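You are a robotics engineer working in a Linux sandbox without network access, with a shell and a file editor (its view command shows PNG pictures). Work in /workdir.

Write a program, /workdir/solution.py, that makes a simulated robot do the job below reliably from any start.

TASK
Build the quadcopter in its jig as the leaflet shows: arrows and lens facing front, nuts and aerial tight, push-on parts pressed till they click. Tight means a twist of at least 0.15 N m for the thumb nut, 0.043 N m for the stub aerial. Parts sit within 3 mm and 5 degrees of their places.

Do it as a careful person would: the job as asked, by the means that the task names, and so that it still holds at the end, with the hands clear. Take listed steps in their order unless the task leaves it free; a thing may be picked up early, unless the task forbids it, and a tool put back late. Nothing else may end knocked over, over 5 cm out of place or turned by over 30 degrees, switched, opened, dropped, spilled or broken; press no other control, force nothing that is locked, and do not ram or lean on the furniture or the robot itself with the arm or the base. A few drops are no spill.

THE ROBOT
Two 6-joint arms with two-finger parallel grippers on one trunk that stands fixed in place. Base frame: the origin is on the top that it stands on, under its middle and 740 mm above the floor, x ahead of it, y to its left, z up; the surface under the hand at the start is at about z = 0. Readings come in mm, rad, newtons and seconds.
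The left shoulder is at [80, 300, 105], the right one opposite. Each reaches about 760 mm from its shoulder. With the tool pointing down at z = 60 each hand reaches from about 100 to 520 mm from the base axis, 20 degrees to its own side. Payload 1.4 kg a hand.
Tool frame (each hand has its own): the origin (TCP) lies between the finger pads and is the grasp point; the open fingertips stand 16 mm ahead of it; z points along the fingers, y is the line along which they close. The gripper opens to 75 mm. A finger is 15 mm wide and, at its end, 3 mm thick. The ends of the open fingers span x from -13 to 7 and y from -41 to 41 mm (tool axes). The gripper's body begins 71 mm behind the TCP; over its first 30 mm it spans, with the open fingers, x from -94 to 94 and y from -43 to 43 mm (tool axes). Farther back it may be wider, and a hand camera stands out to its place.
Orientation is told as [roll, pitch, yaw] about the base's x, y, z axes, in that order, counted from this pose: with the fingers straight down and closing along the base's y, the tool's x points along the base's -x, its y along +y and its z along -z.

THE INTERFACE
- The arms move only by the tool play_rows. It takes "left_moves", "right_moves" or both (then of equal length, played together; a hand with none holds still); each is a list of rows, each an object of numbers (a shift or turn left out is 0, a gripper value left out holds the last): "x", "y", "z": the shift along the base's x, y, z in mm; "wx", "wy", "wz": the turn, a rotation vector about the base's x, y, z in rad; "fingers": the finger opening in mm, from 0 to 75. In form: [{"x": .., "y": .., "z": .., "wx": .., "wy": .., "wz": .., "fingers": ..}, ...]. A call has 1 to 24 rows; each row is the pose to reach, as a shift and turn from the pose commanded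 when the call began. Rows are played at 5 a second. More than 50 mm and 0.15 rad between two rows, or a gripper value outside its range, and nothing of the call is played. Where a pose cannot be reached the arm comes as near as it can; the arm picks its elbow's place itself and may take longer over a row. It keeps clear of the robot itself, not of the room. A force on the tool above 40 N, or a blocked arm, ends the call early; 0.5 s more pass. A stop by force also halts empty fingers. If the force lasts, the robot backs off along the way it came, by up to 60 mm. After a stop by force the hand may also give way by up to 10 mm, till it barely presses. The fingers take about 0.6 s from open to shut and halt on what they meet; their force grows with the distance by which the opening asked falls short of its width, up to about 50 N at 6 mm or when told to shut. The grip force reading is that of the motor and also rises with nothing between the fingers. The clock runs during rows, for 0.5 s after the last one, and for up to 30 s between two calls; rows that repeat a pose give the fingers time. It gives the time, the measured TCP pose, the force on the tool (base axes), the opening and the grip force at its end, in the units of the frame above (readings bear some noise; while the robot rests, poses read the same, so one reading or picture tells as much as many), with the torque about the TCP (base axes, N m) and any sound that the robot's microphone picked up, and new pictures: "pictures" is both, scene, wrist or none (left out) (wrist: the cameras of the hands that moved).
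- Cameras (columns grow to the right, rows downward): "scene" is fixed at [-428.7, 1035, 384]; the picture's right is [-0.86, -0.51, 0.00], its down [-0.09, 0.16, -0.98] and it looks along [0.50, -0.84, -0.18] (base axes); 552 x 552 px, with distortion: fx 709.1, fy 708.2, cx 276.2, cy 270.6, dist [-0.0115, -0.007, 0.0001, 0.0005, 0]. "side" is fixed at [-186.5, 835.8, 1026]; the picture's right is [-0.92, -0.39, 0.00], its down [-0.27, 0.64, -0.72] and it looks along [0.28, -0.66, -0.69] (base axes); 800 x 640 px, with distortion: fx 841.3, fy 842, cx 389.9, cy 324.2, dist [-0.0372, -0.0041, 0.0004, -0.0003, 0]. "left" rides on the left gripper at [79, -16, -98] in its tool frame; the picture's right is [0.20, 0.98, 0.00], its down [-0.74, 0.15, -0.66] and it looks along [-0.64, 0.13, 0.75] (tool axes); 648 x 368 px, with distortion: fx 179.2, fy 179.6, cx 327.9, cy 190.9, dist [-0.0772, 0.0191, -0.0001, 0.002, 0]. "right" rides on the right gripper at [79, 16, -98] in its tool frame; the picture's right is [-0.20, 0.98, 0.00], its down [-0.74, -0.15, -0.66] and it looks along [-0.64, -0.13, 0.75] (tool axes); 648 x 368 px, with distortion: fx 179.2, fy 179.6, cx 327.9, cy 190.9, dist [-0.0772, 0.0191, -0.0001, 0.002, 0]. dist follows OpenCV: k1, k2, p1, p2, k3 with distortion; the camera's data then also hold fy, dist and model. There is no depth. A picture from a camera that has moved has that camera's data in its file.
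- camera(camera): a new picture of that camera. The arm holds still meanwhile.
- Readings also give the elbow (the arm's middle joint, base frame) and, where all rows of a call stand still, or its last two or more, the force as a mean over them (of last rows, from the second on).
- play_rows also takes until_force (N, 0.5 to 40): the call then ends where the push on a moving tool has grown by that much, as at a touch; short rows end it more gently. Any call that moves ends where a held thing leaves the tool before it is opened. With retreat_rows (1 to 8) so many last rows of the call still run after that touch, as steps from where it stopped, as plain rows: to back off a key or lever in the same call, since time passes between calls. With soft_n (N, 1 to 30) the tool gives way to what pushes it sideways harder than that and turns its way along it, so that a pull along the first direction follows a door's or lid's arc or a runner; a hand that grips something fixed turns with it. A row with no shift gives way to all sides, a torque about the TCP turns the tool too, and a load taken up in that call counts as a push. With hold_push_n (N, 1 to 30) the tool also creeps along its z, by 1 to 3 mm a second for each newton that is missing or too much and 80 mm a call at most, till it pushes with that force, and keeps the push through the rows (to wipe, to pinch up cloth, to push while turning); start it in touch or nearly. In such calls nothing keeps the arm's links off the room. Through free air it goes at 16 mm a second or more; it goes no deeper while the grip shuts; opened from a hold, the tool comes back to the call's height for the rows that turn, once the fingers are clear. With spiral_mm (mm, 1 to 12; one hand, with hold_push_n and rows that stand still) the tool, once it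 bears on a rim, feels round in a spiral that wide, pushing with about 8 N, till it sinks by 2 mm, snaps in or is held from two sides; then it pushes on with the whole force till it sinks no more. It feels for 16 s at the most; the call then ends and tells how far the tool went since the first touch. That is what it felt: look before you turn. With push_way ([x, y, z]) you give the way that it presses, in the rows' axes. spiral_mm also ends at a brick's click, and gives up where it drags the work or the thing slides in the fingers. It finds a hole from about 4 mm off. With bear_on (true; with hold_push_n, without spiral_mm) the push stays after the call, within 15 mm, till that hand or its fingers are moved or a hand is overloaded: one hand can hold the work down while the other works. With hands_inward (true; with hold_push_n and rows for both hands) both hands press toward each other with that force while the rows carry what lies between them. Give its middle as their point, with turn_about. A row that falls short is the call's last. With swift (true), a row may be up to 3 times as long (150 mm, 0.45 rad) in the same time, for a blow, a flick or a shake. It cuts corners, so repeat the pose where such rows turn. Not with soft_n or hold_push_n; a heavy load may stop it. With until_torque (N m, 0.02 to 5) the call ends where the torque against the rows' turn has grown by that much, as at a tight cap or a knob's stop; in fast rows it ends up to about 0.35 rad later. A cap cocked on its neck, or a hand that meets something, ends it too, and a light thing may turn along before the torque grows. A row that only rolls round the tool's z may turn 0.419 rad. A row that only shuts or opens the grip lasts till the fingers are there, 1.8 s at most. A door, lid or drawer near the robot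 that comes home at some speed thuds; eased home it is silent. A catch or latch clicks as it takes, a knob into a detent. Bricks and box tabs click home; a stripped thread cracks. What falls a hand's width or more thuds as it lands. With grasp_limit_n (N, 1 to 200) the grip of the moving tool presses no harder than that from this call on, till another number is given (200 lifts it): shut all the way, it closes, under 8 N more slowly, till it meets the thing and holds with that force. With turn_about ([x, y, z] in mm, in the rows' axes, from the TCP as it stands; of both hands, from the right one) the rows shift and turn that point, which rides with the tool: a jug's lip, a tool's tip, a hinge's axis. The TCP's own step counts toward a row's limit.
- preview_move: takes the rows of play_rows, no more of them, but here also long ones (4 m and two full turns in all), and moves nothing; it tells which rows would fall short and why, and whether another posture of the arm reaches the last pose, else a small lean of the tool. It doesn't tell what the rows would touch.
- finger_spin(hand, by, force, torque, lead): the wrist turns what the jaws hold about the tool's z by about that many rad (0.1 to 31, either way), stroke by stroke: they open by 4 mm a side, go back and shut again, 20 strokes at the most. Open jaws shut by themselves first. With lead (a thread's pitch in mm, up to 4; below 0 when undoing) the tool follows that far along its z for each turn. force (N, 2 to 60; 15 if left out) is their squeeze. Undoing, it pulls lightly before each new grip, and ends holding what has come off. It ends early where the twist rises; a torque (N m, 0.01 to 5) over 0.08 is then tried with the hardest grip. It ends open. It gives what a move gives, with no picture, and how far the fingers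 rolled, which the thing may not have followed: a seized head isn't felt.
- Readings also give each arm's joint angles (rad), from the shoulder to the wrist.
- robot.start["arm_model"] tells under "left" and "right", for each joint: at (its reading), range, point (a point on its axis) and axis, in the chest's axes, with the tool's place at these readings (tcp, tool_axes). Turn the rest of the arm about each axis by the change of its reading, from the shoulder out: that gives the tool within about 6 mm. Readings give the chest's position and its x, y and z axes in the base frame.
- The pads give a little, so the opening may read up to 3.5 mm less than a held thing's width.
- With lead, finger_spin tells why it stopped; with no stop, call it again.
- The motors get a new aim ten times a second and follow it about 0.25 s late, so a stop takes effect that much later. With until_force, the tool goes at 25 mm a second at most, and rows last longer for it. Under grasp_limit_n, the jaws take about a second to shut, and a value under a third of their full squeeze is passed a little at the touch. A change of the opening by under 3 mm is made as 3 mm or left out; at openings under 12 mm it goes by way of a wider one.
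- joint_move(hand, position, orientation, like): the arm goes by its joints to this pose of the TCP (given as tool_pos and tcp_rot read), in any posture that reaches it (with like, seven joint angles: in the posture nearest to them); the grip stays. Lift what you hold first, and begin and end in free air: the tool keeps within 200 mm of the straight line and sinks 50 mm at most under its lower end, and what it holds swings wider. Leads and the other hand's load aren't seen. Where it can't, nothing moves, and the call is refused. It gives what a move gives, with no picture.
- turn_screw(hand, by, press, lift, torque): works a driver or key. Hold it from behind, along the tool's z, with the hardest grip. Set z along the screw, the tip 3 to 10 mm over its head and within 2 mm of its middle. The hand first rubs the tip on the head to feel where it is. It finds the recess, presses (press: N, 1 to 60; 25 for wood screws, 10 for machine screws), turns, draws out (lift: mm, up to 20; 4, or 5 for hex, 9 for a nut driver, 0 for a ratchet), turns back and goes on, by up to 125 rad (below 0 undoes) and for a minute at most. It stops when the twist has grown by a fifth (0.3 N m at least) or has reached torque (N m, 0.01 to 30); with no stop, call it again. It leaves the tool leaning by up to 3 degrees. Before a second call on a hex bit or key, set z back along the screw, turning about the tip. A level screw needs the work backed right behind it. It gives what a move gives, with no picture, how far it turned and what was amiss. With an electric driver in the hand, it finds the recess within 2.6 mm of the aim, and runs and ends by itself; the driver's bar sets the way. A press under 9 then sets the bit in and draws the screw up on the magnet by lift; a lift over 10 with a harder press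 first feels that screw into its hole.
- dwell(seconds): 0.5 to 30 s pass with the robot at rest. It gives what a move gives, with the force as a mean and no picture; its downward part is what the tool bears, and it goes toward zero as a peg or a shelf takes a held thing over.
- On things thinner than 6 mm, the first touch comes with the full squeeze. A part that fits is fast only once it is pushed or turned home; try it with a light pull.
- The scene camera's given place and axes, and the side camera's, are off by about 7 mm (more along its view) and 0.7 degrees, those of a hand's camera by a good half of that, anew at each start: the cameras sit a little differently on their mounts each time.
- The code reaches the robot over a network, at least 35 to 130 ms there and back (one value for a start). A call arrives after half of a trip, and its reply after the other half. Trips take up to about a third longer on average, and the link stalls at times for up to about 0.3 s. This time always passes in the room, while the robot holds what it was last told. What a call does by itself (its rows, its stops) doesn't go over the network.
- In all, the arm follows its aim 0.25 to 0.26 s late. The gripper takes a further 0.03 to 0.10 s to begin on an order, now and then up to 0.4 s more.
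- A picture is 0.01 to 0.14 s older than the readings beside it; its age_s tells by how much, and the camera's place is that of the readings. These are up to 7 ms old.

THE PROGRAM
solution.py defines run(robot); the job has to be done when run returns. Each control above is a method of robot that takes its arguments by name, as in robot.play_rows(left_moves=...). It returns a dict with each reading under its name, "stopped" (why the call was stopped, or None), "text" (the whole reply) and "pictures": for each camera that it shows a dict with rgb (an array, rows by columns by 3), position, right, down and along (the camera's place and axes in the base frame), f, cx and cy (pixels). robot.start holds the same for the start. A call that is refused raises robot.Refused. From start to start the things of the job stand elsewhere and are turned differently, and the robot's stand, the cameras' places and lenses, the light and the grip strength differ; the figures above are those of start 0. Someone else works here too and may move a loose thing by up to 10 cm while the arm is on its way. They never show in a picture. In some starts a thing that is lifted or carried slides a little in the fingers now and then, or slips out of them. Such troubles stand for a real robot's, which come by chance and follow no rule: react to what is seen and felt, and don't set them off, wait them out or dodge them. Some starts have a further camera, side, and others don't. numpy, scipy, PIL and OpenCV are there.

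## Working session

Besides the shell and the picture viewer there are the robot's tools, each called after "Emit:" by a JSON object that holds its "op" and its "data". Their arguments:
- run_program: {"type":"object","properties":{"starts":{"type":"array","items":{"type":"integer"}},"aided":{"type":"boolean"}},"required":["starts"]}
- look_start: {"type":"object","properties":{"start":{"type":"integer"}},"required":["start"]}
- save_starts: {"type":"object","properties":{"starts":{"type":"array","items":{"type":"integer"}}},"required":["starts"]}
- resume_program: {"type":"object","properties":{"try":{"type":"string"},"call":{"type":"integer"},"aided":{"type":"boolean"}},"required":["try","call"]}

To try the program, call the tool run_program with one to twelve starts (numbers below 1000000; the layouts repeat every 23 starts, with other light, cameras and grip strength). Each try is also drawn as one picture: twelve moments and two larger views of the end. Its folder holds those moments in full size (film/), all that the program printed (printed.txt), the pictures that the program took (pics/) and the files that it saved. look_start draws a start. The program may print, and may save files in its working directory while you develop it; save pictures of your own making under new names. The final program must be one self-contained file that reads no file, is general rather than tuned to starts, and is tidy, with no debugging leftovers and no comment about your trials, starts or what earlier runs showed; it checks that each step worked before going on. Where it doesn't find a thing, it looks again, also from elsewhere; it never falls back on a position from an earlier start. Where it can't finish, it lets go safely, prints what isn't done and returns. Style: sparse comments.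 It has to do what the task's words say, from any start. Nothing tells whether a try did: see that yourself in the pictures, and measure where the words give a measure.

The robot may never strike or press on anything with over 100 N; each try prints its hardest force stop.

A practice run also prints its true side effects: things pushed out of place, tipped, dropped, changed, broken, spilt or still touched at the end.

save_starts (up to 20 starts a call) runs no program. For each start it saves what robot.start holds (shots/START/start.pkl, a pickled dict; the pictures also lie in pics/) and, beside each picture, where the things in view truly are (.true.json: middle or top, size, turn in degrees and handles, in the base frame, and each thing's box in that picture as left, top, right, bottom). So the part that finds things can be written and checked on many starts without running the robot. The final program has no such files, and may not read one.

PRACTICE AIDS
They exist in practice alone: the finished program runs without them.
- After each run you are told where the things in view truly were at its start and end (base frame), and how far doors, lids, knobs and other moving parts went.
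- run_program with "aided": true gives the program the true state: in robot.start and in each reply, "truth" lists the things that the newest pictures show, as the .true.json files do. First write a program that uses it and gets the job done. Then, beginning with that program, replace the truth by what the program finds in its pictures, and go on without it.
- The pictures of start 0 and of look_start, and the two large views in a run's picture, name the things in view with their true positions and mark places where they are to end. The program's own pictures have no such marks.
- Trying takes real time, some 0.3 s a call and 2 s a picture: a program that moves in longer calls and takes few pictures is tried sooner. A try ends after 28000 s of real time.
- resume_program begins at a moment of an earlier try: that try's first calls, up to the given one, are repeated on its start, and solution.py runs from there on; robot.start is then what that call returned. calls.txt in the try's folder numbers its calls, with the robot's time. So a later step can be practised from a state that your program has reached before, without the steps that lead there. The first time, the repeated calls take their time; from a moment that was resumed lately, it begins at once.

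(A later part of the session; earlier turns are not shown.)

```bash
cd /workdir && wc -l src/*.py dev/*.py && cat src/a_geom.py src/g_hand.py
```

```text
    87 src/a_geom.py
   338 src/b_vision.py
   148 src/c_models.py
   167 src/d_kin.py
    83 src/e_room.py
   164 src/f_find.py
   148 src/g_hand.py
   360 src/h_cell.py
   183 src/i_plan.py
    20 src/j_goals.py
   116 src/k_handle.py
   175 src/l_fit.py
    98 src/m_job.py
    18 dev/ba.py
    33 dev/ba2.py
    31 dev/ba3.py
    39 dev/ba4.py
    86 dev/base.py
    89 dev/common.py
     5 dev/dump.py
    42 dev/e1.py
    33 dev/e10.py
    15 dev/e11.py
    25 dev/e12.py
     8 dev/e13.py
    42 dev/e2.py
    16 dev/e3.py
    27 dev/e4.py
    18 dev/e5.py
     9 dev/e6.py
    19 dev/e7.py
    13 dev/e8.py
     7 dev/e9.py
    50 dev/fing.py
     9 dev/full.py
    33 dev/jigdef.py
    12 dev/k1.py
    20 dev/kin0.py
    12 dev/lf.py
    32 dev/lib.py
    15 dev/m.py
    16 dev/n.py
    42 dev/partdef.py
    13 dev/plot.py
    54 dev/refit.py
    36 dev/t.py
    22 dev/t2.py
    97 dev/tools.py
  3125 total
"""Builds the quadcopter in its jig, guided by shape models fitted to the hand cameras' pictures."""
import collections
import contextlib
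import copy
import functools
import itertools

import cv2
import numpy as np
from scipy.spatial import ConvexHull
from scipy.spatial.transform import Rotation

PI = np.pi
DEG = PI / 180
UP = np.array([0., 0., 1.])
DOWN = np.diag([-1., 1., -1.])


# ---------------------------------------------------------------- poses

def rot(v):
    return cv2.Rodrigues(np.array(v, float))[0]


def rotvec(R):
    w = np.array([R[2, 1] - R[1, 2], R[0, 2] - R[2, 0], R[1, 0] - R[0, 1]]) / 2
    angle = np.arctan2(np.sqrt(w @ w), (np.trace(R[:3, :3]) - 1) / 2)
    return w / np.sinc(angle / PI) if angle < 3 else Rotation.from_matrix(R[:3, :3]).as_rotvec()


def rx(a):
    return rot([a, 0, 0])


def ry(a):
    return rot([0, a, 0])


def rz(a):
    return rot([0, 0, a])


def pose(p=(0, 0, 0), R=None):
    T = np.eye(4)
    T[:3, 3] = p
    if R is not None:
        T[:3, :3] = R
    return T


def inv(T):
    return pose(-T[:3, 3] @ T[:3, :3], T[:3, :3].T)


def apply(T, points):
    return np.asarray(points, float) @ T[:3, :3].T + T[:3, 3]


def nudged(T, step):
    """T shifted by step[:3] and turned about its own origin by step[3:], both in the outer axes."""
    return pose(T[:3, 3] + step[:3], rot(step[3:]) @ T[:3, :3])


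def gap_between(A, B):
    """The step that takes B to A."""
    return np.r_[A[:3, 3] - B[:3, 3], rotvec(A[:3, :3] @ B[:3, :3].T)]


def shifted(T, shift):
    return pose(T[:3, 3] + shift, T[:3, :3])


def heading(T):
    return np.arctan2(T[1, 0], T[0, 0])


def wrap(a, period=2 * PI):
    return (a + period / 2) % period - period / 2


def norm(v):
    return np.linalg.norm(v, axis=-1)


def unit(v):
    return v / np.maximum(norm(v), 1e-9)[..., None]



# ---------------------------------------------------------------- one arm

BAND = np.array([0.15, 0.27, 0.2, 0.17, 0.17, 0.15]) * DEG
STIFFNESS = np.array([80., 80, 80, 10, 10, 10])
ROW_KEYS = ('x', 'y', 'z', 'wx', 'wy', 'wz')


class Fault(Exception):
    """A step went wrong, and may be tried again."""


class Moved(Fault):
    """A part no longer lies where it was seen."""


class GiveUp(Exception):
    """The job cannot be finished."""


class Hand:
    """An arm with its gripper and camera.

    q is what the joints read and aim what they were last told; friction keeps the two up to BAND apart.
    load is the part in the fingers and grip its pose in the camera's frame. failed lists postures that went wrong.
    """

    def __init__(self, robot, side, calibration):
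        self.robot, self.side, self.cal = robot, side, calibration
        self.q = self.load = self.grip = self.held_gap = None
        self.sounds = []
        self.lag, self.finger_fits, self.table_colours, self.failed = 0.0, [], [], []
        self.read(robot.start)
        self.aim = self.q

    def read(self, reply):
        turn = Rotation.from_euler('xyz', reply[self.side + '_tcp_rot']).as_matrix() @ DOWN
        q = joints(self.side, pose(reply[self.side + '_tool_pos'], turn))
        if self.q is not None:
            self.lag = np.clip(self.lag + (q[0] - self.q[0]) / (0.08 * DEG), -1, 1)
        self.q, self.reply = q, reply
        self.sounds += [str(reply['heard'])] if reply.get('heard') else []
        self.gap, self.force = reply[self.side + '_finger_gap'], np.array(reply[self.side + '_force'])

    def frames(self, q=None):
        return self.cal.frames(self.side, self.q if q is None else q, self.lag)

    def tool(self, q=None):
        return self.frames(q)[..., -1, :, :] @ FLANGE

    def camera(self):
        return self.tool() @ self.cal.mount(self.side)

    def readings(self, T):
        return self.cal.readings(self.side, T, self.lag)

    def play(self, aims, fingers=None, look=False, **how):
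        """Plays joint aims as rows and tells why they were stopped, if they were. fingers maps rows to openings."""
        for k in range(0, len(aims), 24):
            start = forward(self.side, self.aim)
            steps = np.array([gap_between(T, start) for T in forward(self.side, aims[k:k + 24])])
            for before, step in zip(steps[:, 3:], steps[1:, 3:]):
                step -= 2 * PI * unit(step) * (norm(step - before) > PI)
            rows = [dict(zip(ROW_KEYS, step.tolist())) for step in steps]
            for row, gap in (fingers or {}).items():
                if k <= row < k + 24:
                    rows[row - k]['fingers'] = float(gap)
            try:
                self.read(self.robot.play_rows(**{self.side + '_moves': rows}, pictures='wrist' if look else 'none', **how))
            except self.robot.Refused as refusal:
                raise Fault(f'a move was refused: {refusal}') from None
            stopped = self.reply['stopped'] or 'short' in self.reply['text'] and 'fell short'
            self.aim = self.q if stopped else aims[k:k + 24][-1]
            if self.load and self.gap < self.held_gap - 6:
                raise Fault(f'the {self.load.kind.name} has slipped out')
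            if stopped:
                return stopped
        return None

    def sweep(self, q, stride=40):
        """Goes straight through joint space, easing in and out."""
        lead = np.where(abs(q - self.q) > 0.3 * DEG, np.sign(q - self.q) * BAND, self.aim - self.q)
        T = forward(self.side, np.linspace(self.aim, q + lead, 21))
        moves, turns = norm(np.diff(T[:, :3, 3], axis=0)), norm(norm(np.diff(T[:, :3, :3], axis=0))) / np.sqrt(2)
        steps = np.r_[0.4, np.ones(int(20 * max(moves.max() / stride, turns.max() / 0.125))), 0.6, 0.25, 0.06]
        aims = self.aim + (steps.cumsum() / steps.sum())[:, None] * (q + lead - self.aim)
        stopped = self.play(aims)
        if not stopped and abs(self.q - q).max() > 1.5 * DEG:
            note('slow', said(self), self.q, q)
            stopped = self.play(np.array([self.aim] * 4))
            note('then', self.q)
        miss = gap_between(forward(self.side, q), forward(self.side, self.q))
        if stopped or norm(miss[:3]) > 12 or norm(miss[3:]) > 5 * DEG:
            note('held up', said(self), self.q, q)
            self.aim = self.q
            raise Fault(f'the {self.side} arm was held up on its way')
        self.aim = self.aim + 0.4 * (self.q - q)

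    def line(self, T, stride=10, **how):
        """Goes in a straight line to a true pose."""
        here = self.tool()
        step = gap_between(T, here)
        n = int(max(norm(step[:3]) / stride, norm(step[3:]) / 0.1)) + 1
        q = self.readings(np.array([nudged(here, step * k / n) for k in range(n + 1)]))
        if slack(q).min() < 0:
            raise Fault(f'the {self.side} arm cannot reach there')
        way, lead = q[-1] - q[0], self.aim - self.q
        lead = np.where(abs(way) > 0.07 * DEG, np.sign(way) * np.maximum(np.sign(way) * lead, 0.8 * BAND), lead)
        return self.play(q[1:] + np.clip(lead, -3 * BAND, 3 * BAND), **how)

    def settle(self, T, within=0.7, tries=3):
        """Takes out what friction has left between the tool and a pose."""
        for _ in range(tries):
            miss = gap_between(T, self.tool())
            if norm(miss[:3] * [1, 1, 0.7]) < within and norm(miss[3:]) < within * DEG:
                break
            self.line(T)

    def bearing(self, q, force):
        """The aim under which the tool, held up at the readings q, pushes straight down with that force."""
        frames = links(self.side, q)
        levers = np.cross(joint_axes(frames), forward(self.side, q)[..., None, :3, 3] - frames[..., :3, 3]) / 1000
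        return q - force * levers[..., 2] / STIFFNESS

    def ease(self, aim, rest=2):
        """Shifts the aim gently, and waits there for so many rows."""
        step = gap_between(forward(self.side, aim), forward(self.side, self.aim))
        n = int(max(norm(step[:3]) / 8, norm(step[3:]) / 0.05)) + 1
        return self.play(np.vstack([np.linspace(self.aim, aim, n + 1)[1:]] + [aim] * rest))

    def fingers(self, gap):
        self.play(np.array([self.aim] * 3), {0: gap})

    def picture(self):
        self.play(self.aim[None], look=True)
        view = View(self.reply['pictures'][self.side], self.camera())
        view.side, view.q, view.lag, view.gap = self.side, self.q, self.lag, self.gap
        return view

    def find_mount(self, view):
        """Places the camera on the gripper by where it sees the open fingers."""
        seen, fingers = copy.copy(view), Body(gripper_model(round(self.gap)), np.eye(4))
        seen.T, seen.spread, seen.riders = MOUNT[self.side], spread_of(2.6, 0.4), []
        fit([seen], [fingers], (7, 4, 2.5))
        if fingers.support > 0.55:
            self.finger_fits.append(gap_between(seen.T, MOUNT[self.side]))
            self.cal.set_mount(self.side, np.median(self.finger_fits, 0), seen.doubt)
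```

```bash
cd /workdir && cat src/j_goals.py src/k_handle.py src/m_job.py
```

```text
# ---------------------------------------------------------------- the leaflet

def seat(x, y, z, turn=0.0):
    return pose((x, y, DECK + z), rz(turn))


# host is the step whose part carries this one; None stands for the base plate.
Step = collections.namedtuple('Step', 'kind seat host', defaults=[None])
ARM_SEATS = [seat(79.9 * a, 79.9 * b, 0, np.arctan2(b, a)) for a, b in CORNERS]
STEPS = ([Step(ARM, T) for T in ARM_SEATS] + [Step(BOARD, seat(0, 0, 5.3))]
         + [Step(NUT, seat(STUD * a, STUD * b, 7.8)) for a, b in CORNERS]
         + [Step(CONTROLLER, seat(0, 0, 18.5), 4), Step(DOME, seat(0, 0, 7.8), 4), Step(BATTERY, seat(68.8, 0, 0)),
            Step(NOSE, seat(-62.7, 0, 0)), Step(PUCK, seat(0, MAST, 0)), Step(AERIAL, seat(0, -MAST, 6.4))]
         + [Step(TEAL_PROP if k % 2 else ORANGE_PROP, T @ pose(20.8 * UP), k) for k, T in enumerate(ARM_SEATS)])
BOLTED = 9
# How high over its seat a part first meets what guides it.
ENTRY = {ARM: 20.8, BOARD: 15.5, NUT: 13, CONTROLLER: 5.6, DOME: 20.1, BATTERY: 7.9, NOSE: 5.2, PUCK: 10, AERIAL: 5.8,
         TEAL_PROP: 7, ORANGE_PROP: 7}


# ---------------------------------------------------------------- taking and leaving parts

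class Handler:
    """Takes parts from the table and puts them down on it."""

    def __init__(self, cell):
        self.cell = cell

    def tool_for(self, hand, T, bias=np.eye(4)):
        """The tool pose that has the held part at T; bias corrects the hand's own reckoning."""
        return inv(bias) @ T @ inv(self.cell.cal.mount(hand.side) @ hand.grip)

    def held_at(self, hand, bias=np.eye(4)):
        return bias @ hand.camera() @ hand.grip

    def descend(self, hand, tool):
        for height in (6, 0):
            hand.line(shifted(tool, height * UP), 10 if height else 3)
            hand.settle(shifted(tool, height * UP), 1.0 if height else 0.8, 2)
            if norm(gap_between(hand.tool(), shifted(tool, height * UP))[:3]) > 3.5:
                note('blocked', gap_between(hand.tool(), tool), hand, said(hand))
                raise Fault(f'the {hand.side} hand has met something')

    def take(self, part, leg):
        cell, hand = self.cell, leg.hand
        view = cell.look_at(hand, part.middle(), 200)
        part.T = leg.source
        if view and not cell.review(view, part.middle()):
            raise Moved('something has been moved')
        hand.fingers(opening(leg.hold, True))
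        cell.travel(hand, hand.readings(shifted(part.T @ leg.grasp, HOVER * UP)))
        view = cell.look(hand)
        seen = refit(view, part, cell.standing(part), 4, 6)
        note('hover', view, seen, gap_between(seen.T, part.T), hand)
        if not seen.seems_there():
            cell.find_again([part], [view])
            raise Moved(f'the {part.kind.name} is not where it was')
        part.T = seen.T
        self.descend(hand, part.T @ leg.grasp)
        hand.fingers(0)
        if not (5 if leg.hold.penalty else leg.hold.width - 4.5) < hand.gap < leg.hold.width + 2:
            raise Fault(f'the fingers have shut on {hand.gap:.0f} mm, which is not the {part.kind.name}')
        view = cell.look(hand)
        seen = refit(view, part, cell.standing(part), 3, 3)
        note('closed', view, seen, gap_between(seen.T, part.T), hand, gap_between(part.T @ leg.grasp, hand.tool()))
        hand.load, hand.grip, hand.held_gap, part.state = part, inv(view.T) @ seen.T, hand.gap, 'held'
        if leg.hold.penalty:
            self.check_grip(hand, view, cell.standing())
        cell.remap()
        hand.line(shifted(hand.tool(), HOVER * UP))

    def check_grip(self, hand, view, scene):
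        """Finds the held part anew, and tells how far it has slid in the fingers."""
        kind, axes, was = hand.load.kind, (view.T @ inv(self.cell.cal.mount(hand.side)))[:3, :3], view.T @ hand.grip
        scene, tries = backdrop(scene, was[:3, 3], 220), []
        pivot = (view.T @ inv(self.cell.cal.mount(hand.side)) @ [0, 0, FINGER_END - 5, 1])[:3]
        for swing, wide in [(0, 0), (0, 1), (-0.15, 1), (0.15, 1), (-0.35, 1), (0.35, 1)]:
            seen = Part(kind, pose(pivot, rot(swing * axes[:, 1])) @ pose(-pivot) @ was)
            seen.spread = spread_of((3, 1, 3), (3, 8, 5), axes) if wide else spread_of((0.4, 0.3, 0.4), 0.4, axes)
            fit([view], [seen, *scene], (5, 3, 2, 1.5) if wide else (2, 1.5), 8 * wide)
            judge(view, seen, scene)
            tries.append((seen.support + 0.5 * seen.match - 0.12 * wide, seen))
            if wide and tries[0][0] > max(tries[1][0], 0.35):
                break
        seen = max(tries, key=lambda t: t[0])[1]
        slid = norm(apply(seen.T, kind.model.corners) - apply(was, kind.model.corners)).max() * (seen is not tries[0][1])
        note('held', view, seen, gap_between(seen.T, was), np.round([t[0] for t in tries], 2), 'slid %.1f' % slid)
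        hand.grip = inv(view.T) @ seen.T if slid else hand.grip
        return slid

    def let_go(self, hand, gap, T, rest, state):
        part, hand.load = hand.load, None
        part.T, part.rest, part.state = T, rest, state
        self.cell.remap()
        hand.fingers(gap)
        hand.line(shifted(hand.tool(), HOVER * UP))

    def put_down(self, leg, goal):
        cell, hand, part = self.cell, leg.hand, leg.hand.load
        for _ in range(2):
            grasp = inv(cell.cal.mount(hand.side) @ hand.grip)
            if leg.last or norm(gap_between(grasp, leg.grasp)[3:]) > 5 * DEG:
                leg = Planner(cell, part, goal).way_down(leg, grasp)
                if leg is None:
                    raise Fault(f'there is no place to put the {part.kind.name} down')
            cell.travel(hand, hand.readings(shifted(self.tool_for(hand, leg.target), HOVER * UP)))
            if self.check_grip(hand, cell.look(hand), cell.standing()) < 3:
                break
        tool = self.tool_for(hand, leg.target)
        hand.line(shifted(tool, 4 * UP))
        hand.settle(shifted(tool, 4 * UP), 1.0, 2)
        hand.line(shifted(tool, -2 * UP), 2)
        note('down', gap_between(hand.tool(), tool), hand)
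        self.let_go(hand, opening(leg.hold, False), leg.target, leg.rest, 'loose')
        view = cell.look(hand)
        seen = refit(view, part, cell.standing(part), 3, 5)
        note('left', view, seen, gap_between(seen.T, part.T))
        if seen.seems_there():
            part.T = seen.T
            cell.remap()
        else:
            cell.find_again([part], [view])

    def back_off(self, hand):
        """Leaves the hand a little higher than it was, and open unless it holds a part."""
        part = hand.load
        if part and hand.gap < hand.held_gap - 6:
            hand.load, part.T, part.state = None, pose(hand.tool()[:3, 3] * [1, 1, 0]), 'loose'
            self.cell.find_again([part], [self.cell.look(hand)])
        elif self.cell.room(hand, hand.q) < 6:
            hand.ease(hand.q, 0)
            if not part:
                hand.fingers(min(hand.gap + 10, 75))
            hand.line(shifted(hand.tool(), HOVER * UP))


# ---------------------------------------------------------------- the job

class Job(Fitter):
    def __init__(self, cell):
        super().__init__(cell)
        self.done = []

    def goal(self, step):
        if step.host is None or step.host >= len(self.done):
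            return self.cell.jig.T @ step.seat
        return self.done[step.host].T @ inv(STEPS[step.host].seat) @ step.seat

    def loose(self, kind):
        return [part for part in self.cell.parts if part.kind is kind and part.state == 'loose']

    def choose(self, step):
        """The loose part that is easiest to bring to the step's seat, and its first leg."""
        if not self.loose(step.kind):
            self.cell.search([step.kind])
        plans = [Planner(self.cell, part, self.goal(step)) for part in self.loose(step.kind)]
        for plan in sorted(plans, key=lambda plan: getattr(plan.best_leg(), 'cost', np.inf)):
            leg = plan.first_leg()
            if leg:
                return plan.part, leg
        raise GiveUp(f'no {step.kind.name} is {"within reach" if plans else "to be found"}')

    def recover(self, leg, goal):
        """Gets the hand clear and empty after a fault."""
        for _ in range(3):
            try:
                self.back_off(leg.hand)
                if leg.hand.load:
                    self.put_down(leg._replace(last=True), goal)
                return
            except Fault as fault:
                print(f'While recovering: {fault}.')
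        if leg.hand.load:
            raise GiveUp(f'the {leg.hand.load.kind.name} could not be put down')

    def do_step(self, step):
        faults = 0
        for _ in range(14):
            part, leg = self.choose(step)
            note('==', step.kind.name, part.middle()[:2].round(), leg.hand.side, 'last' if leg.last else 'via', 'cost %.1f pen %.1f' % (leg.cost, leg.hold.penalty), 'tilt %.0f/%.0f' % tuple(np.arccos(min(1, -(T @ leg.grasp)[2, 2])) / DEG for T in (leg.source, leg.target)), 't', leg.hand.reply['time_s'])
            try:
                self.take(part, leg)
                if not leg.last:
                    self.put_down(leg, self.goal(step))
                elif self.fit_part(leg, fussy=faults < 2):
                    return part
                else:
                    raise GiveUp(f'the {step.kind.name} is not {"tight" if step.kind in THREADS else "home"}')
            except Fault as fault:
                print(f'Trying again: {fault}.')
                if not isinstance(fault, Moved):
                    faults += 1
                    leg.hand.failed += [leg.hand.readings(T @ leg.grasp) for T in (leg.source, leg.target)][bool(leg.hand.load):][:1]
                if part.state == 'fitted':
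                    raise GiveUp(f'the {step.kind.name} could not be made fast') from None
                self.recover(leg, self.goal(step))
        raise GiveUp(f'the {step.kind.name} could not be fitted')

    def clear_round_jig(self):
        """Moves away the parts that the growing quadcopter would put out of reach."""
        cell = self.cell
        for part in [part for part in cell.parts if abs(part.middle() - cell.jig.T[:3, 3]).max() < 190]:
            number = max(k for k, step in enumerate(STEPS) if step.kind is part.kind)
            goal, to_come = self.goal(STEPS[number]), [Body(step.kind.model, self.goal(step)) for step in STEPS[:number]]
            later = Planner(cell, part, goal, to_come).first_leg()
            if number > 4 and (later is None or later.cost > 22):
                plan = Planner(cell, part, goal)
                plan.add_stations()
                plan.to_go[:plan.ends] = np.inf
                leg = plan.best_leg() or plan.best_leg(rough=True)
                note('clearing', part.kind.name, part.middle().round(), later and later.cost, leg and leg.cost)
                if leg:
                    try:
                        self.take(part, leg)
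                        self.put_down(leg, goal)
                    except Fault:
                        self.recover(leg, goal)

    def build(self):
        if not self.done:
            self.clear_round_jig()
        for step in STEPS[len(self.done):]:
            part = self.do_step(step)
            self.done.append(part)
            for hand in self.cell.hands:
                hand.failed = []
            if len(self.done) == BOLTED:
                amiss = self.measure(self.done[:5], min(self.cell.hands, key=lambda hand: -abs(hand.q - PARKED).max()))
                self.make_fast(self.done)
            elif len(self.done) > BOLTED:
                self.make_fast([part])
            checkpoint(self)  # DEV
```

```bash
cd /workdir && cat src/l_fit.py dev/common.py dev/e13.py dev/full.py dev/mk.sh
```

```text
# ---------------------------------------------------------------- fitting parts

Thread = collections.namedtuple('Thread', 'length pitch twist')
THREADS = {NUT: Thread(5.0, 0.8, 0.22), AERIAL: Thread(3.0, 0.7, 0.07)}
PUSHED = (CONTROLLER, DOME, BATTERY, NOSE, PUCK, TEAL_PROP, ORANGE_PROP)
PLAY_IN_JIG = spread_of((0.7, 0.7, 0.05), (0.05, 0.05, 1.2))
TRIALS = [(0, 0), (0, 0)] + [(r * np.cos(a), r * np.sin(a)) for r in (1.1, 2.1) for a in np.array([0, 3, 1, 4, 2, 5]) * PI / 3 + r]


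class Fitter(Handler):
    """Brings held parts to their seats. frame models the base plate with all that is fast on it."""

    def __init__(self, cell):
        super().__init__(cell)
        self.frame, self.fast = PLATE, []

    def make_fast(self, parts):
        self.fast += parts
        own = inv(self.cell.jig.T)
        self.frame = Model(PLATE.solids + [s.moved(own @ part.T) for part in self.fast for s in part.model.solids], 1.5)

    def jig_scene(self):
        jig = self.cell.jig
        rest = [part for part in self.cell.standing()[1:] if part not in self.fast]
        return [Body(self.frame, jig.T, PLAY_IN_JIG), Body(STAND, jig.T)] + backdrop(rest, jig.T[:3, 3], 200)

    def sight(self, hand):
        """The correction to the hand's own reckoning, from a look at the jig, and how far its load has slid."""
        view, scene = self.cell.look(hand), self.jig_scene()
        view.spread = spread_of(1.5, 0.3)
        view.riders += [(hand.load.model, hand.grip)] if hand.load else []
        fit([view], scene, (4, 2.5, 1.5))
        note('jig', view, scene[0], gap_between(view.T, hand.camera()), gap_between(scene[0].T, self.cell.jig.T))
        view.spread, view.riders = None, view.riders[:1]
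        bias = self.cell.jig.T @ inv(scene[0].T) @ view.T @ inv(hand.camera())
        return bias, self.check_grip(hand, view, scene) if hand.load else 0

    def height(self, hand, goal, bias):
        return self.held_at(hand, bias)[2, 3] - goal[2, 3]

    def enter(self, hand, goal, fussy):
        """Lowers the held part onto what guides it, trying round about where it catches."""
        kind = hand.load.kind
        entry, rest = ENTRY[kind], THREADS[kind].length if kind in THREADS else 1.2 * (kind in PUSHED)
        self.cell.travel(hand, hand.readings(self.tool_for(hand, shifted(goal, (entry + 9) * UP))))
        bias, slid = self.sight(hand)
        for n, trial in enumerate(TRIALS):
            aim = shifted(goal, np.r_[trial, 0])
            above = shifted(aim, (entry + 2.5) * UP)
            if slid > 2.5 and fussy:
                raise Fault(f'the {kind.name} has slid in the fingers')
            hand.line(self.tool_for(hand, above, bias))
            if n < 2 or n % 3 == 2:
                hand.settle(self.tool_for(hand, above, bias), 1.2, 1)
                bias, slid = self.sight(hand)
            hand.settle(self.tool_for(hand, above, bias), 0.5, 4)
            note('lined up', gap_between(self.held_at(hand, bias), goal))
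            for low, high in ((entry - 5.5, entry - 2.5), (rest - 3, rest + 2.2))[entry - 6 < rest:]:
                hand.line(self.tool_for(hand, shifted(aim, low * UP), bias), 2)
                note('lowered', gap_between(self.held_at(hand, bias), goal), hand, said(hand))
                if self.height(hand, goal, bias) > high:
                    break
            else:
                return bias
            hand.line(shifted(hand.tool(), (entry + 2.5 - self.height(hand, goal, bias)) * UP), 4)
        raise Fault(f'the {kind.name} does not go into its place')

    def push(self, hand, forces, give):
        """Pushes straight down, ever harder, till it clicks or the tool has sunk by more than give."""
        start = hand.tool()
        for force in forces:
            sunk = start[2, 3] - hand.tool()[2, 3]
            if self.clicked(hand) or sunk > give + 0.15 * force:
                break
            hand.ease(hand.bearing(hand.readings(shifted(start, -sunk * UP)), force))
            note(' push', force, gap_between(hand.tool(), start), hand, said(hand))
        hand.ease(hand.bearing(hand.readings(shifted(start, -UP)), 0.5), 1)
        return self.clicked(hand)

    def clicked(self, hand):
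        return any('snap' in sound or 'click' in sound for sound in hand.sounds)

    def press_from_above(self, hand, part):
        """Presses on a part that stands in its place with the fingertips."""
        pointed = part.kind in (TEAL_PROP, ORANGE_PROP)
        top = part.T[:3, 3] + (part.model.corners[:, 2].max() + 1 - 2 * pointed) * UP
        turn = hand.tool()[:3, :3]
        tool = pose(top - FINGER_END * turn[:, 2] + 6 * abs(turn[2, 0]) * UP, turn)
        hand.line(shifted(hand.tool(), max(0, tool[2, 3] + 10 - hand.tool()[2, 3]) * UP))
        hand.fingers(7 * pointed)
        tool = inv(self.sight(hand)[0]) @ tool
        hand.line(shifted(tool, 5 * UP))
        hand.settle(shifted(tool, 5 * UP))
        hand.line(shifted(tool, -4 * UP), 2)
        done = self.push(hand, (9, 16, 21, 25, 29, 33), 4)
        hand.line(shifted(hand.tool(), HOVER * UP))
        return done

    def screw(self, hand, leg, goal, bias):
        """Runs the held part down its thread, stroke by stroke, till the twist has risen twice at the same spot."""
        kind, cell = hand.load.kind, self.cell
        thread, wide = THREADS[kind], leg.hold.width + 13
        centre, seated = (inv(bias) @ goal)[:3, 3], self.tool_for(hand, goal, bias)

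        def postures(angles, heights):
            return hand.readings(np.array([pose(centre + z * UP, rz(-a)) @ pose(-centre) @ seated
                                           for a, z in np.broadcast(angles, heights)]))

        def arc(a, b, step):
            shares = np.linspace(0, 1, int(abs(b - a) / step) + 2)[1:-1]
            return a + (b - a) * np.r_[shares, (shares[-1:] + 3) / 4, 1]

        angles = np.arange(-4.2, 4.21, 0.1)
        q = postures(angles, 0)
        free = slack(q) > 0.04
        free[free] = cell.heights.room(hand.side, hand.frames(q[free]), wide, -1) > -0.2
        first, last = angles[~free & (angles < -0.05)].max() + 0.1, angles[~free & (angles > 0.05)].min() - 0.1
        if last - first < 1.2:
            raise Fault(f'the {hand.side} hand has no room to turn the {kind.name}')
        part, hand.load = hand.load, None
        part.T, part.state = goal, 'fitted'
        cell.remap()
        home, angle, turned, rose_at = 2 * PI * thread.length / thread.pitch, 0, 0, None
        while turned < 2.5 * home:
            near = rose_at is not None or turned + last - angle > home - 2
            way = arc(angle, last, 0.09 if near else 0.24)
            heights = np.maximum(thread.length - (turned + way - angle) * thread.pitch / 2 / PI, 0) - 2 * (turned < 5)
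            rose = hand.play(postures(way, heights), swift=not near, until_torque=thread.twist * (1 if near else 1.5))
            reached = wrap(heading(seated) - heading(hand.tool()) - (angle + last) / 2) + (angle + last) / 2
            turned += reached - angle
            note(' stroke', 'turned %.2f' % turned, hand, hand.reply[hand.side + '_torque'], said(hand)[:70])
            tight = rose and rose_at is not None and turned - rose_at < 0.9 and turned > 0.8 * home
            rose_at = turned if rose else None
            if tight or hand.gap < leg.hold.width - 6:
                break
            angle = first if not rose else max(first, reached - 1.3)
            back = postures(np.r_[[reached] * 2, arc(reached, angle, 0.24), [angle] * 4], max(heights[-1], 0))
            hand.play(back, {0: wide, len(back) - 3: 0}, swift=True)
        hand.fingers(wide)
        hand.line(shifted(hand.tool(), HOVER * UP))
        return bool(tight)

    def fit_part(self, leg, fussy):
        """Fits the held part, and tells whether that has worked."""
        hand, goal, part = leg.hand, leg.target, leg.hand.load
        hand.sounds = []
        bias = self.enter(hand, goal, fussy)
        if part.kind in THREADS:
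            return self.screw(hand, leg, goal, bias)
        done = part.kind not in PUSHED or self.push(hand, (8, 13, 17, 20, 23), 3.5)
        self.let_go(hand, opening(leg.hold, False), goal, 0, 'fitted')
        return done or self.press_from_above(hand, part)

    def measure(self, parts, hand):
        """Finds how the fitted parts truly sit on the base plate, and gives those that are out of place."""
        cell = self.cell
        views = [cell.look_at(hand, cell.jig.T[:3, 3] + DECK * UP, 190, slant) for slant in (0.1, 0.65)]
        views, scene = [view for view in views if view], [Body(self.frame, cell.jig.T, PLAY_IN_JIG), Body(STAND, cell.jig.T)]
        seen = [Part(part.kind, part.T) for part in parts]
        for view in views:
            view.spread = spread_of(1.5, 0.3)
        for body in seen:
            body.spread = spread_of((1.5, 1.5, 0.1), (0.1, 0.1, 2))
        fit(views, scene + seen, (4, 2.5, 1.5))
        amiss = []
        for part, body in zip(parts, seen):
            T = cell.jig.T @ inv(scene[0].T) @ body.T
            note('measured', part.kind.name, body, gap_between(T, part.T))
            if body.extent > 60 and body.support < 0.2 or norm(body.middle() - part.middle()) > 4:
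                amiss.append(part)
            part.T = T
        cell.remap()
        return amiss


import pickle,time,os,sys,traceback
np.set_printoptions(precision=2,suppress=True,linewidth=170)
def slim(v,raw=False):
    v=copy.copy(v); v.raw=np.uint8(v.raw if raw else np.clip(v.image+0.5,0,255)); v.riders=[]
    for k in ('image','tones','bare','free'): v.__dict__.pop(k,None)
    return v.__dict__
import types,io
SOL=types.ModuleType('sol'); sys.modules['sol']=SOL
for _n,_v in list(globals().items()):
    if isinstance(_v,type) and _v.__module__==__name__ or _n in ('Hold','Leg','Step','Thread'): _v.__module__='sol'; setattr(SOL,_n,_v)
SHARED={k.name:k for k in KINDS+[JIG]}; SHARED.update({'m '+k.name:k.model for k in KINDS+[JIG]}); SHARED.update(plate=PLATE,stand=STAND); NAME={id(k.model):k.name for k in KINDS+[JIG]}; NAME.update({id(PLATE):'plate',id(STAND):'stand'})
class Counted:
    def __init__(s,robot,n=0): s.robot,s.n,s.start,s.Refused=robot,n,robot.start,robot.Refused
    def __getattr__(s,name):
        def call(**k):
            r=getattr(s.robot,name)(**k); s.n+=1; s.last=r; return r
        return call
def save_state(c,robot,tag):
    class P(pickle.Pickler):
        def persistent_id(s,o):
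            if o is robot: return 'robot'
            if isinstance(o,Heights) or o is c.ground or any(o is h.reply for h in c.hands): return 'none'
            if isinstance(o,(Kind,Model)):
                for n,v in SHARED.items():
                    if v is o: return n
    with open('ck_%d_%s.pkl'%(robot.n,tag),'wb') as f: P(f).dump(c)
def load_state(path,robot):
    class U(pickle.Unpickler):
        def persistent_load(s,n): return robot if n=='robot' else None if n=='none' else SHARED[n]
    c=U(open(path,'rb')).load(); c.lay_ground()
    for h in c.hands: h.__dict__.setdefault('failed',[]); h.__dict__.setdefault('sounds',[])
    if robot:
        for h in c.hands: h.read(robot.start)
    return c
def resume(robot,folder,n):
    import glob
    robot=Counted(robot,n); return load_state(glob.glob('/workdir/runs/%s/ck_%d_*.pkl'%(folder,n))[0],robot),robot
NOTES=[]
def note(tag,*a):
    out=[tag]
    for x in a:
        if isinstance(x,View):
            NOTES.append((tag,slim(x),[(NAME[id(b.model)],b.T) for b in a if isinstance(b,Body)])); out.append('#%d'%(len(NOTES)-1))
        elif isinstance(x,Body): out.append('sup %.2f ext %d'%(x.support,x.extent)+(' match %.2f shown %.2f'%(x.match,x.shown) if hasattr(x,'match') else ''))
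        elif isinstance(x,Hand): out.append('gap %.1f F %s'%(x.gap,x.force.round(1)))
        elif isinstance(x,np.ndarray) and x.shape==(6,) and abs(x[3:]).max()<0.2 and (x<0).any(): out.append(str(np.r_[x[:3],x[3:]/DEG].round(1)))
        else: out.append(str(x))
    print(*out)
def dump_notes(): pickle.dump(NOTES,open('notes.pkl','wb'))
def best_leg(c,kind,goal):
    plans=[Planner(c,p,goal) for p in c.parts if p.kind is kind and p.state=='loose']
    for P in sorted(plans,key=lambda P:getattr(P.best_leg(),'cost',99)):
        leg=P.first_leg()
        if leg: break
    return leg,P.part
def said(h):
    t=h.reply['text'].split('\n'); return ' | '.join(l for l in t if not l.startswith(('left_','right_','chest','time_s','left joints','right joints')))
def brief(*tags):
    import re
    sys.stdout.flush()

def quiet(): sys.stdout=open('log.txt','w',1)
PLAYS=[]
_play=Hand.play
def _logged(self,aims,fingers=None,look=False,**how):
    a0,q0=self.aim,self.q; r=_play(self,aims,fingers,look,**how); R=self.reply
    PLAYS.append(dict(side=self.side,a0=a0,q0=q0,aims=np.array(aims),q=self.q,how=how,stopped=r,force=self.force,torque=np.array(R[self.side+'_torque']),t=R['time_s'],n=getattr(self.robot,'n',0),said=said(self),fingers=fingers,gap=self.gap))
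    return r
Hand.play=_logged
def dump_notes(): pickle.dump(NOTES,open('notes.pkl','wb')); pickle.dump(PLAYS,open('plays.pkl','wb'))

def tr(h,name,near):
    L=[t for t in h.reply.get('truth',[]) if name in t['name']]
    L.sort(key=lambda t:norm(np.array(t['centre'][:2])-near[:2]))
    return [L[0][k] for k in ('centre','yaw','tilt','foot_top_z')] if L else None
def jac(side,q):
    fr=links(side,q); T=fr[-1]@FLANGE; ax=joint_axes(fr)
    return np.c_[np.cross(ax,T[:3,3]-fr[:,:3,3])/1000,ax]

def checkpoint(job):
    c=job.cell; c.dev=(job.done,job.fast); save_state(c,c.hands[0].robot,'s%d'%len(job.done)); dump_notes(); print('## step',len(job.done),'call',c.hands[0].robot.n,'cpu %.0f'%time.process_time())
def job_of(c):
    job=Job(c)
    if isinstance(getattr(c,'dev',None),tuple) and len(c.dev)==2:
        job.done=c.dev[0]
        if c.dev[1]: job.make_fast(c.dev[1])
    return job
def run(robot):
    quiet(); c,robot=resume(robot,'018_start0',343); job=Job(c)
    for k in range(5):
        T=c.jig.T@STEPS[k].seat; p=min([p for p in c.parts if p.state=='fitted' and p.kind is STEPS[k].kind],key=lambda p:norm(p.T[:3,3]-T[:3,3])); p.T=T; job.done.append(p)
    c.remap()
    try: job.build()
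    except Exception: traceback.print_exc(file=sys.stdout)
    dump_notes()
def run(robot):
    quiet(); robot=Counted(robot); c=Cell(robot); job=Job(c)
    try:
        c.take_stock(); print('missing',[k.name for k in KINDS if c.missing(k)]); checkpoint(job)
        job.build()
        for h in c.hands: c.park(h)
        print('ALL DONE')
    except Exception: traceback.print_exc(file=sys.stdout)
    dump_notes()
#!/bin/bash
cd /workdir; cat src/[a-y]_*.py dev/common.py "$@" > solution.py; python -m py_compile solution.py
```

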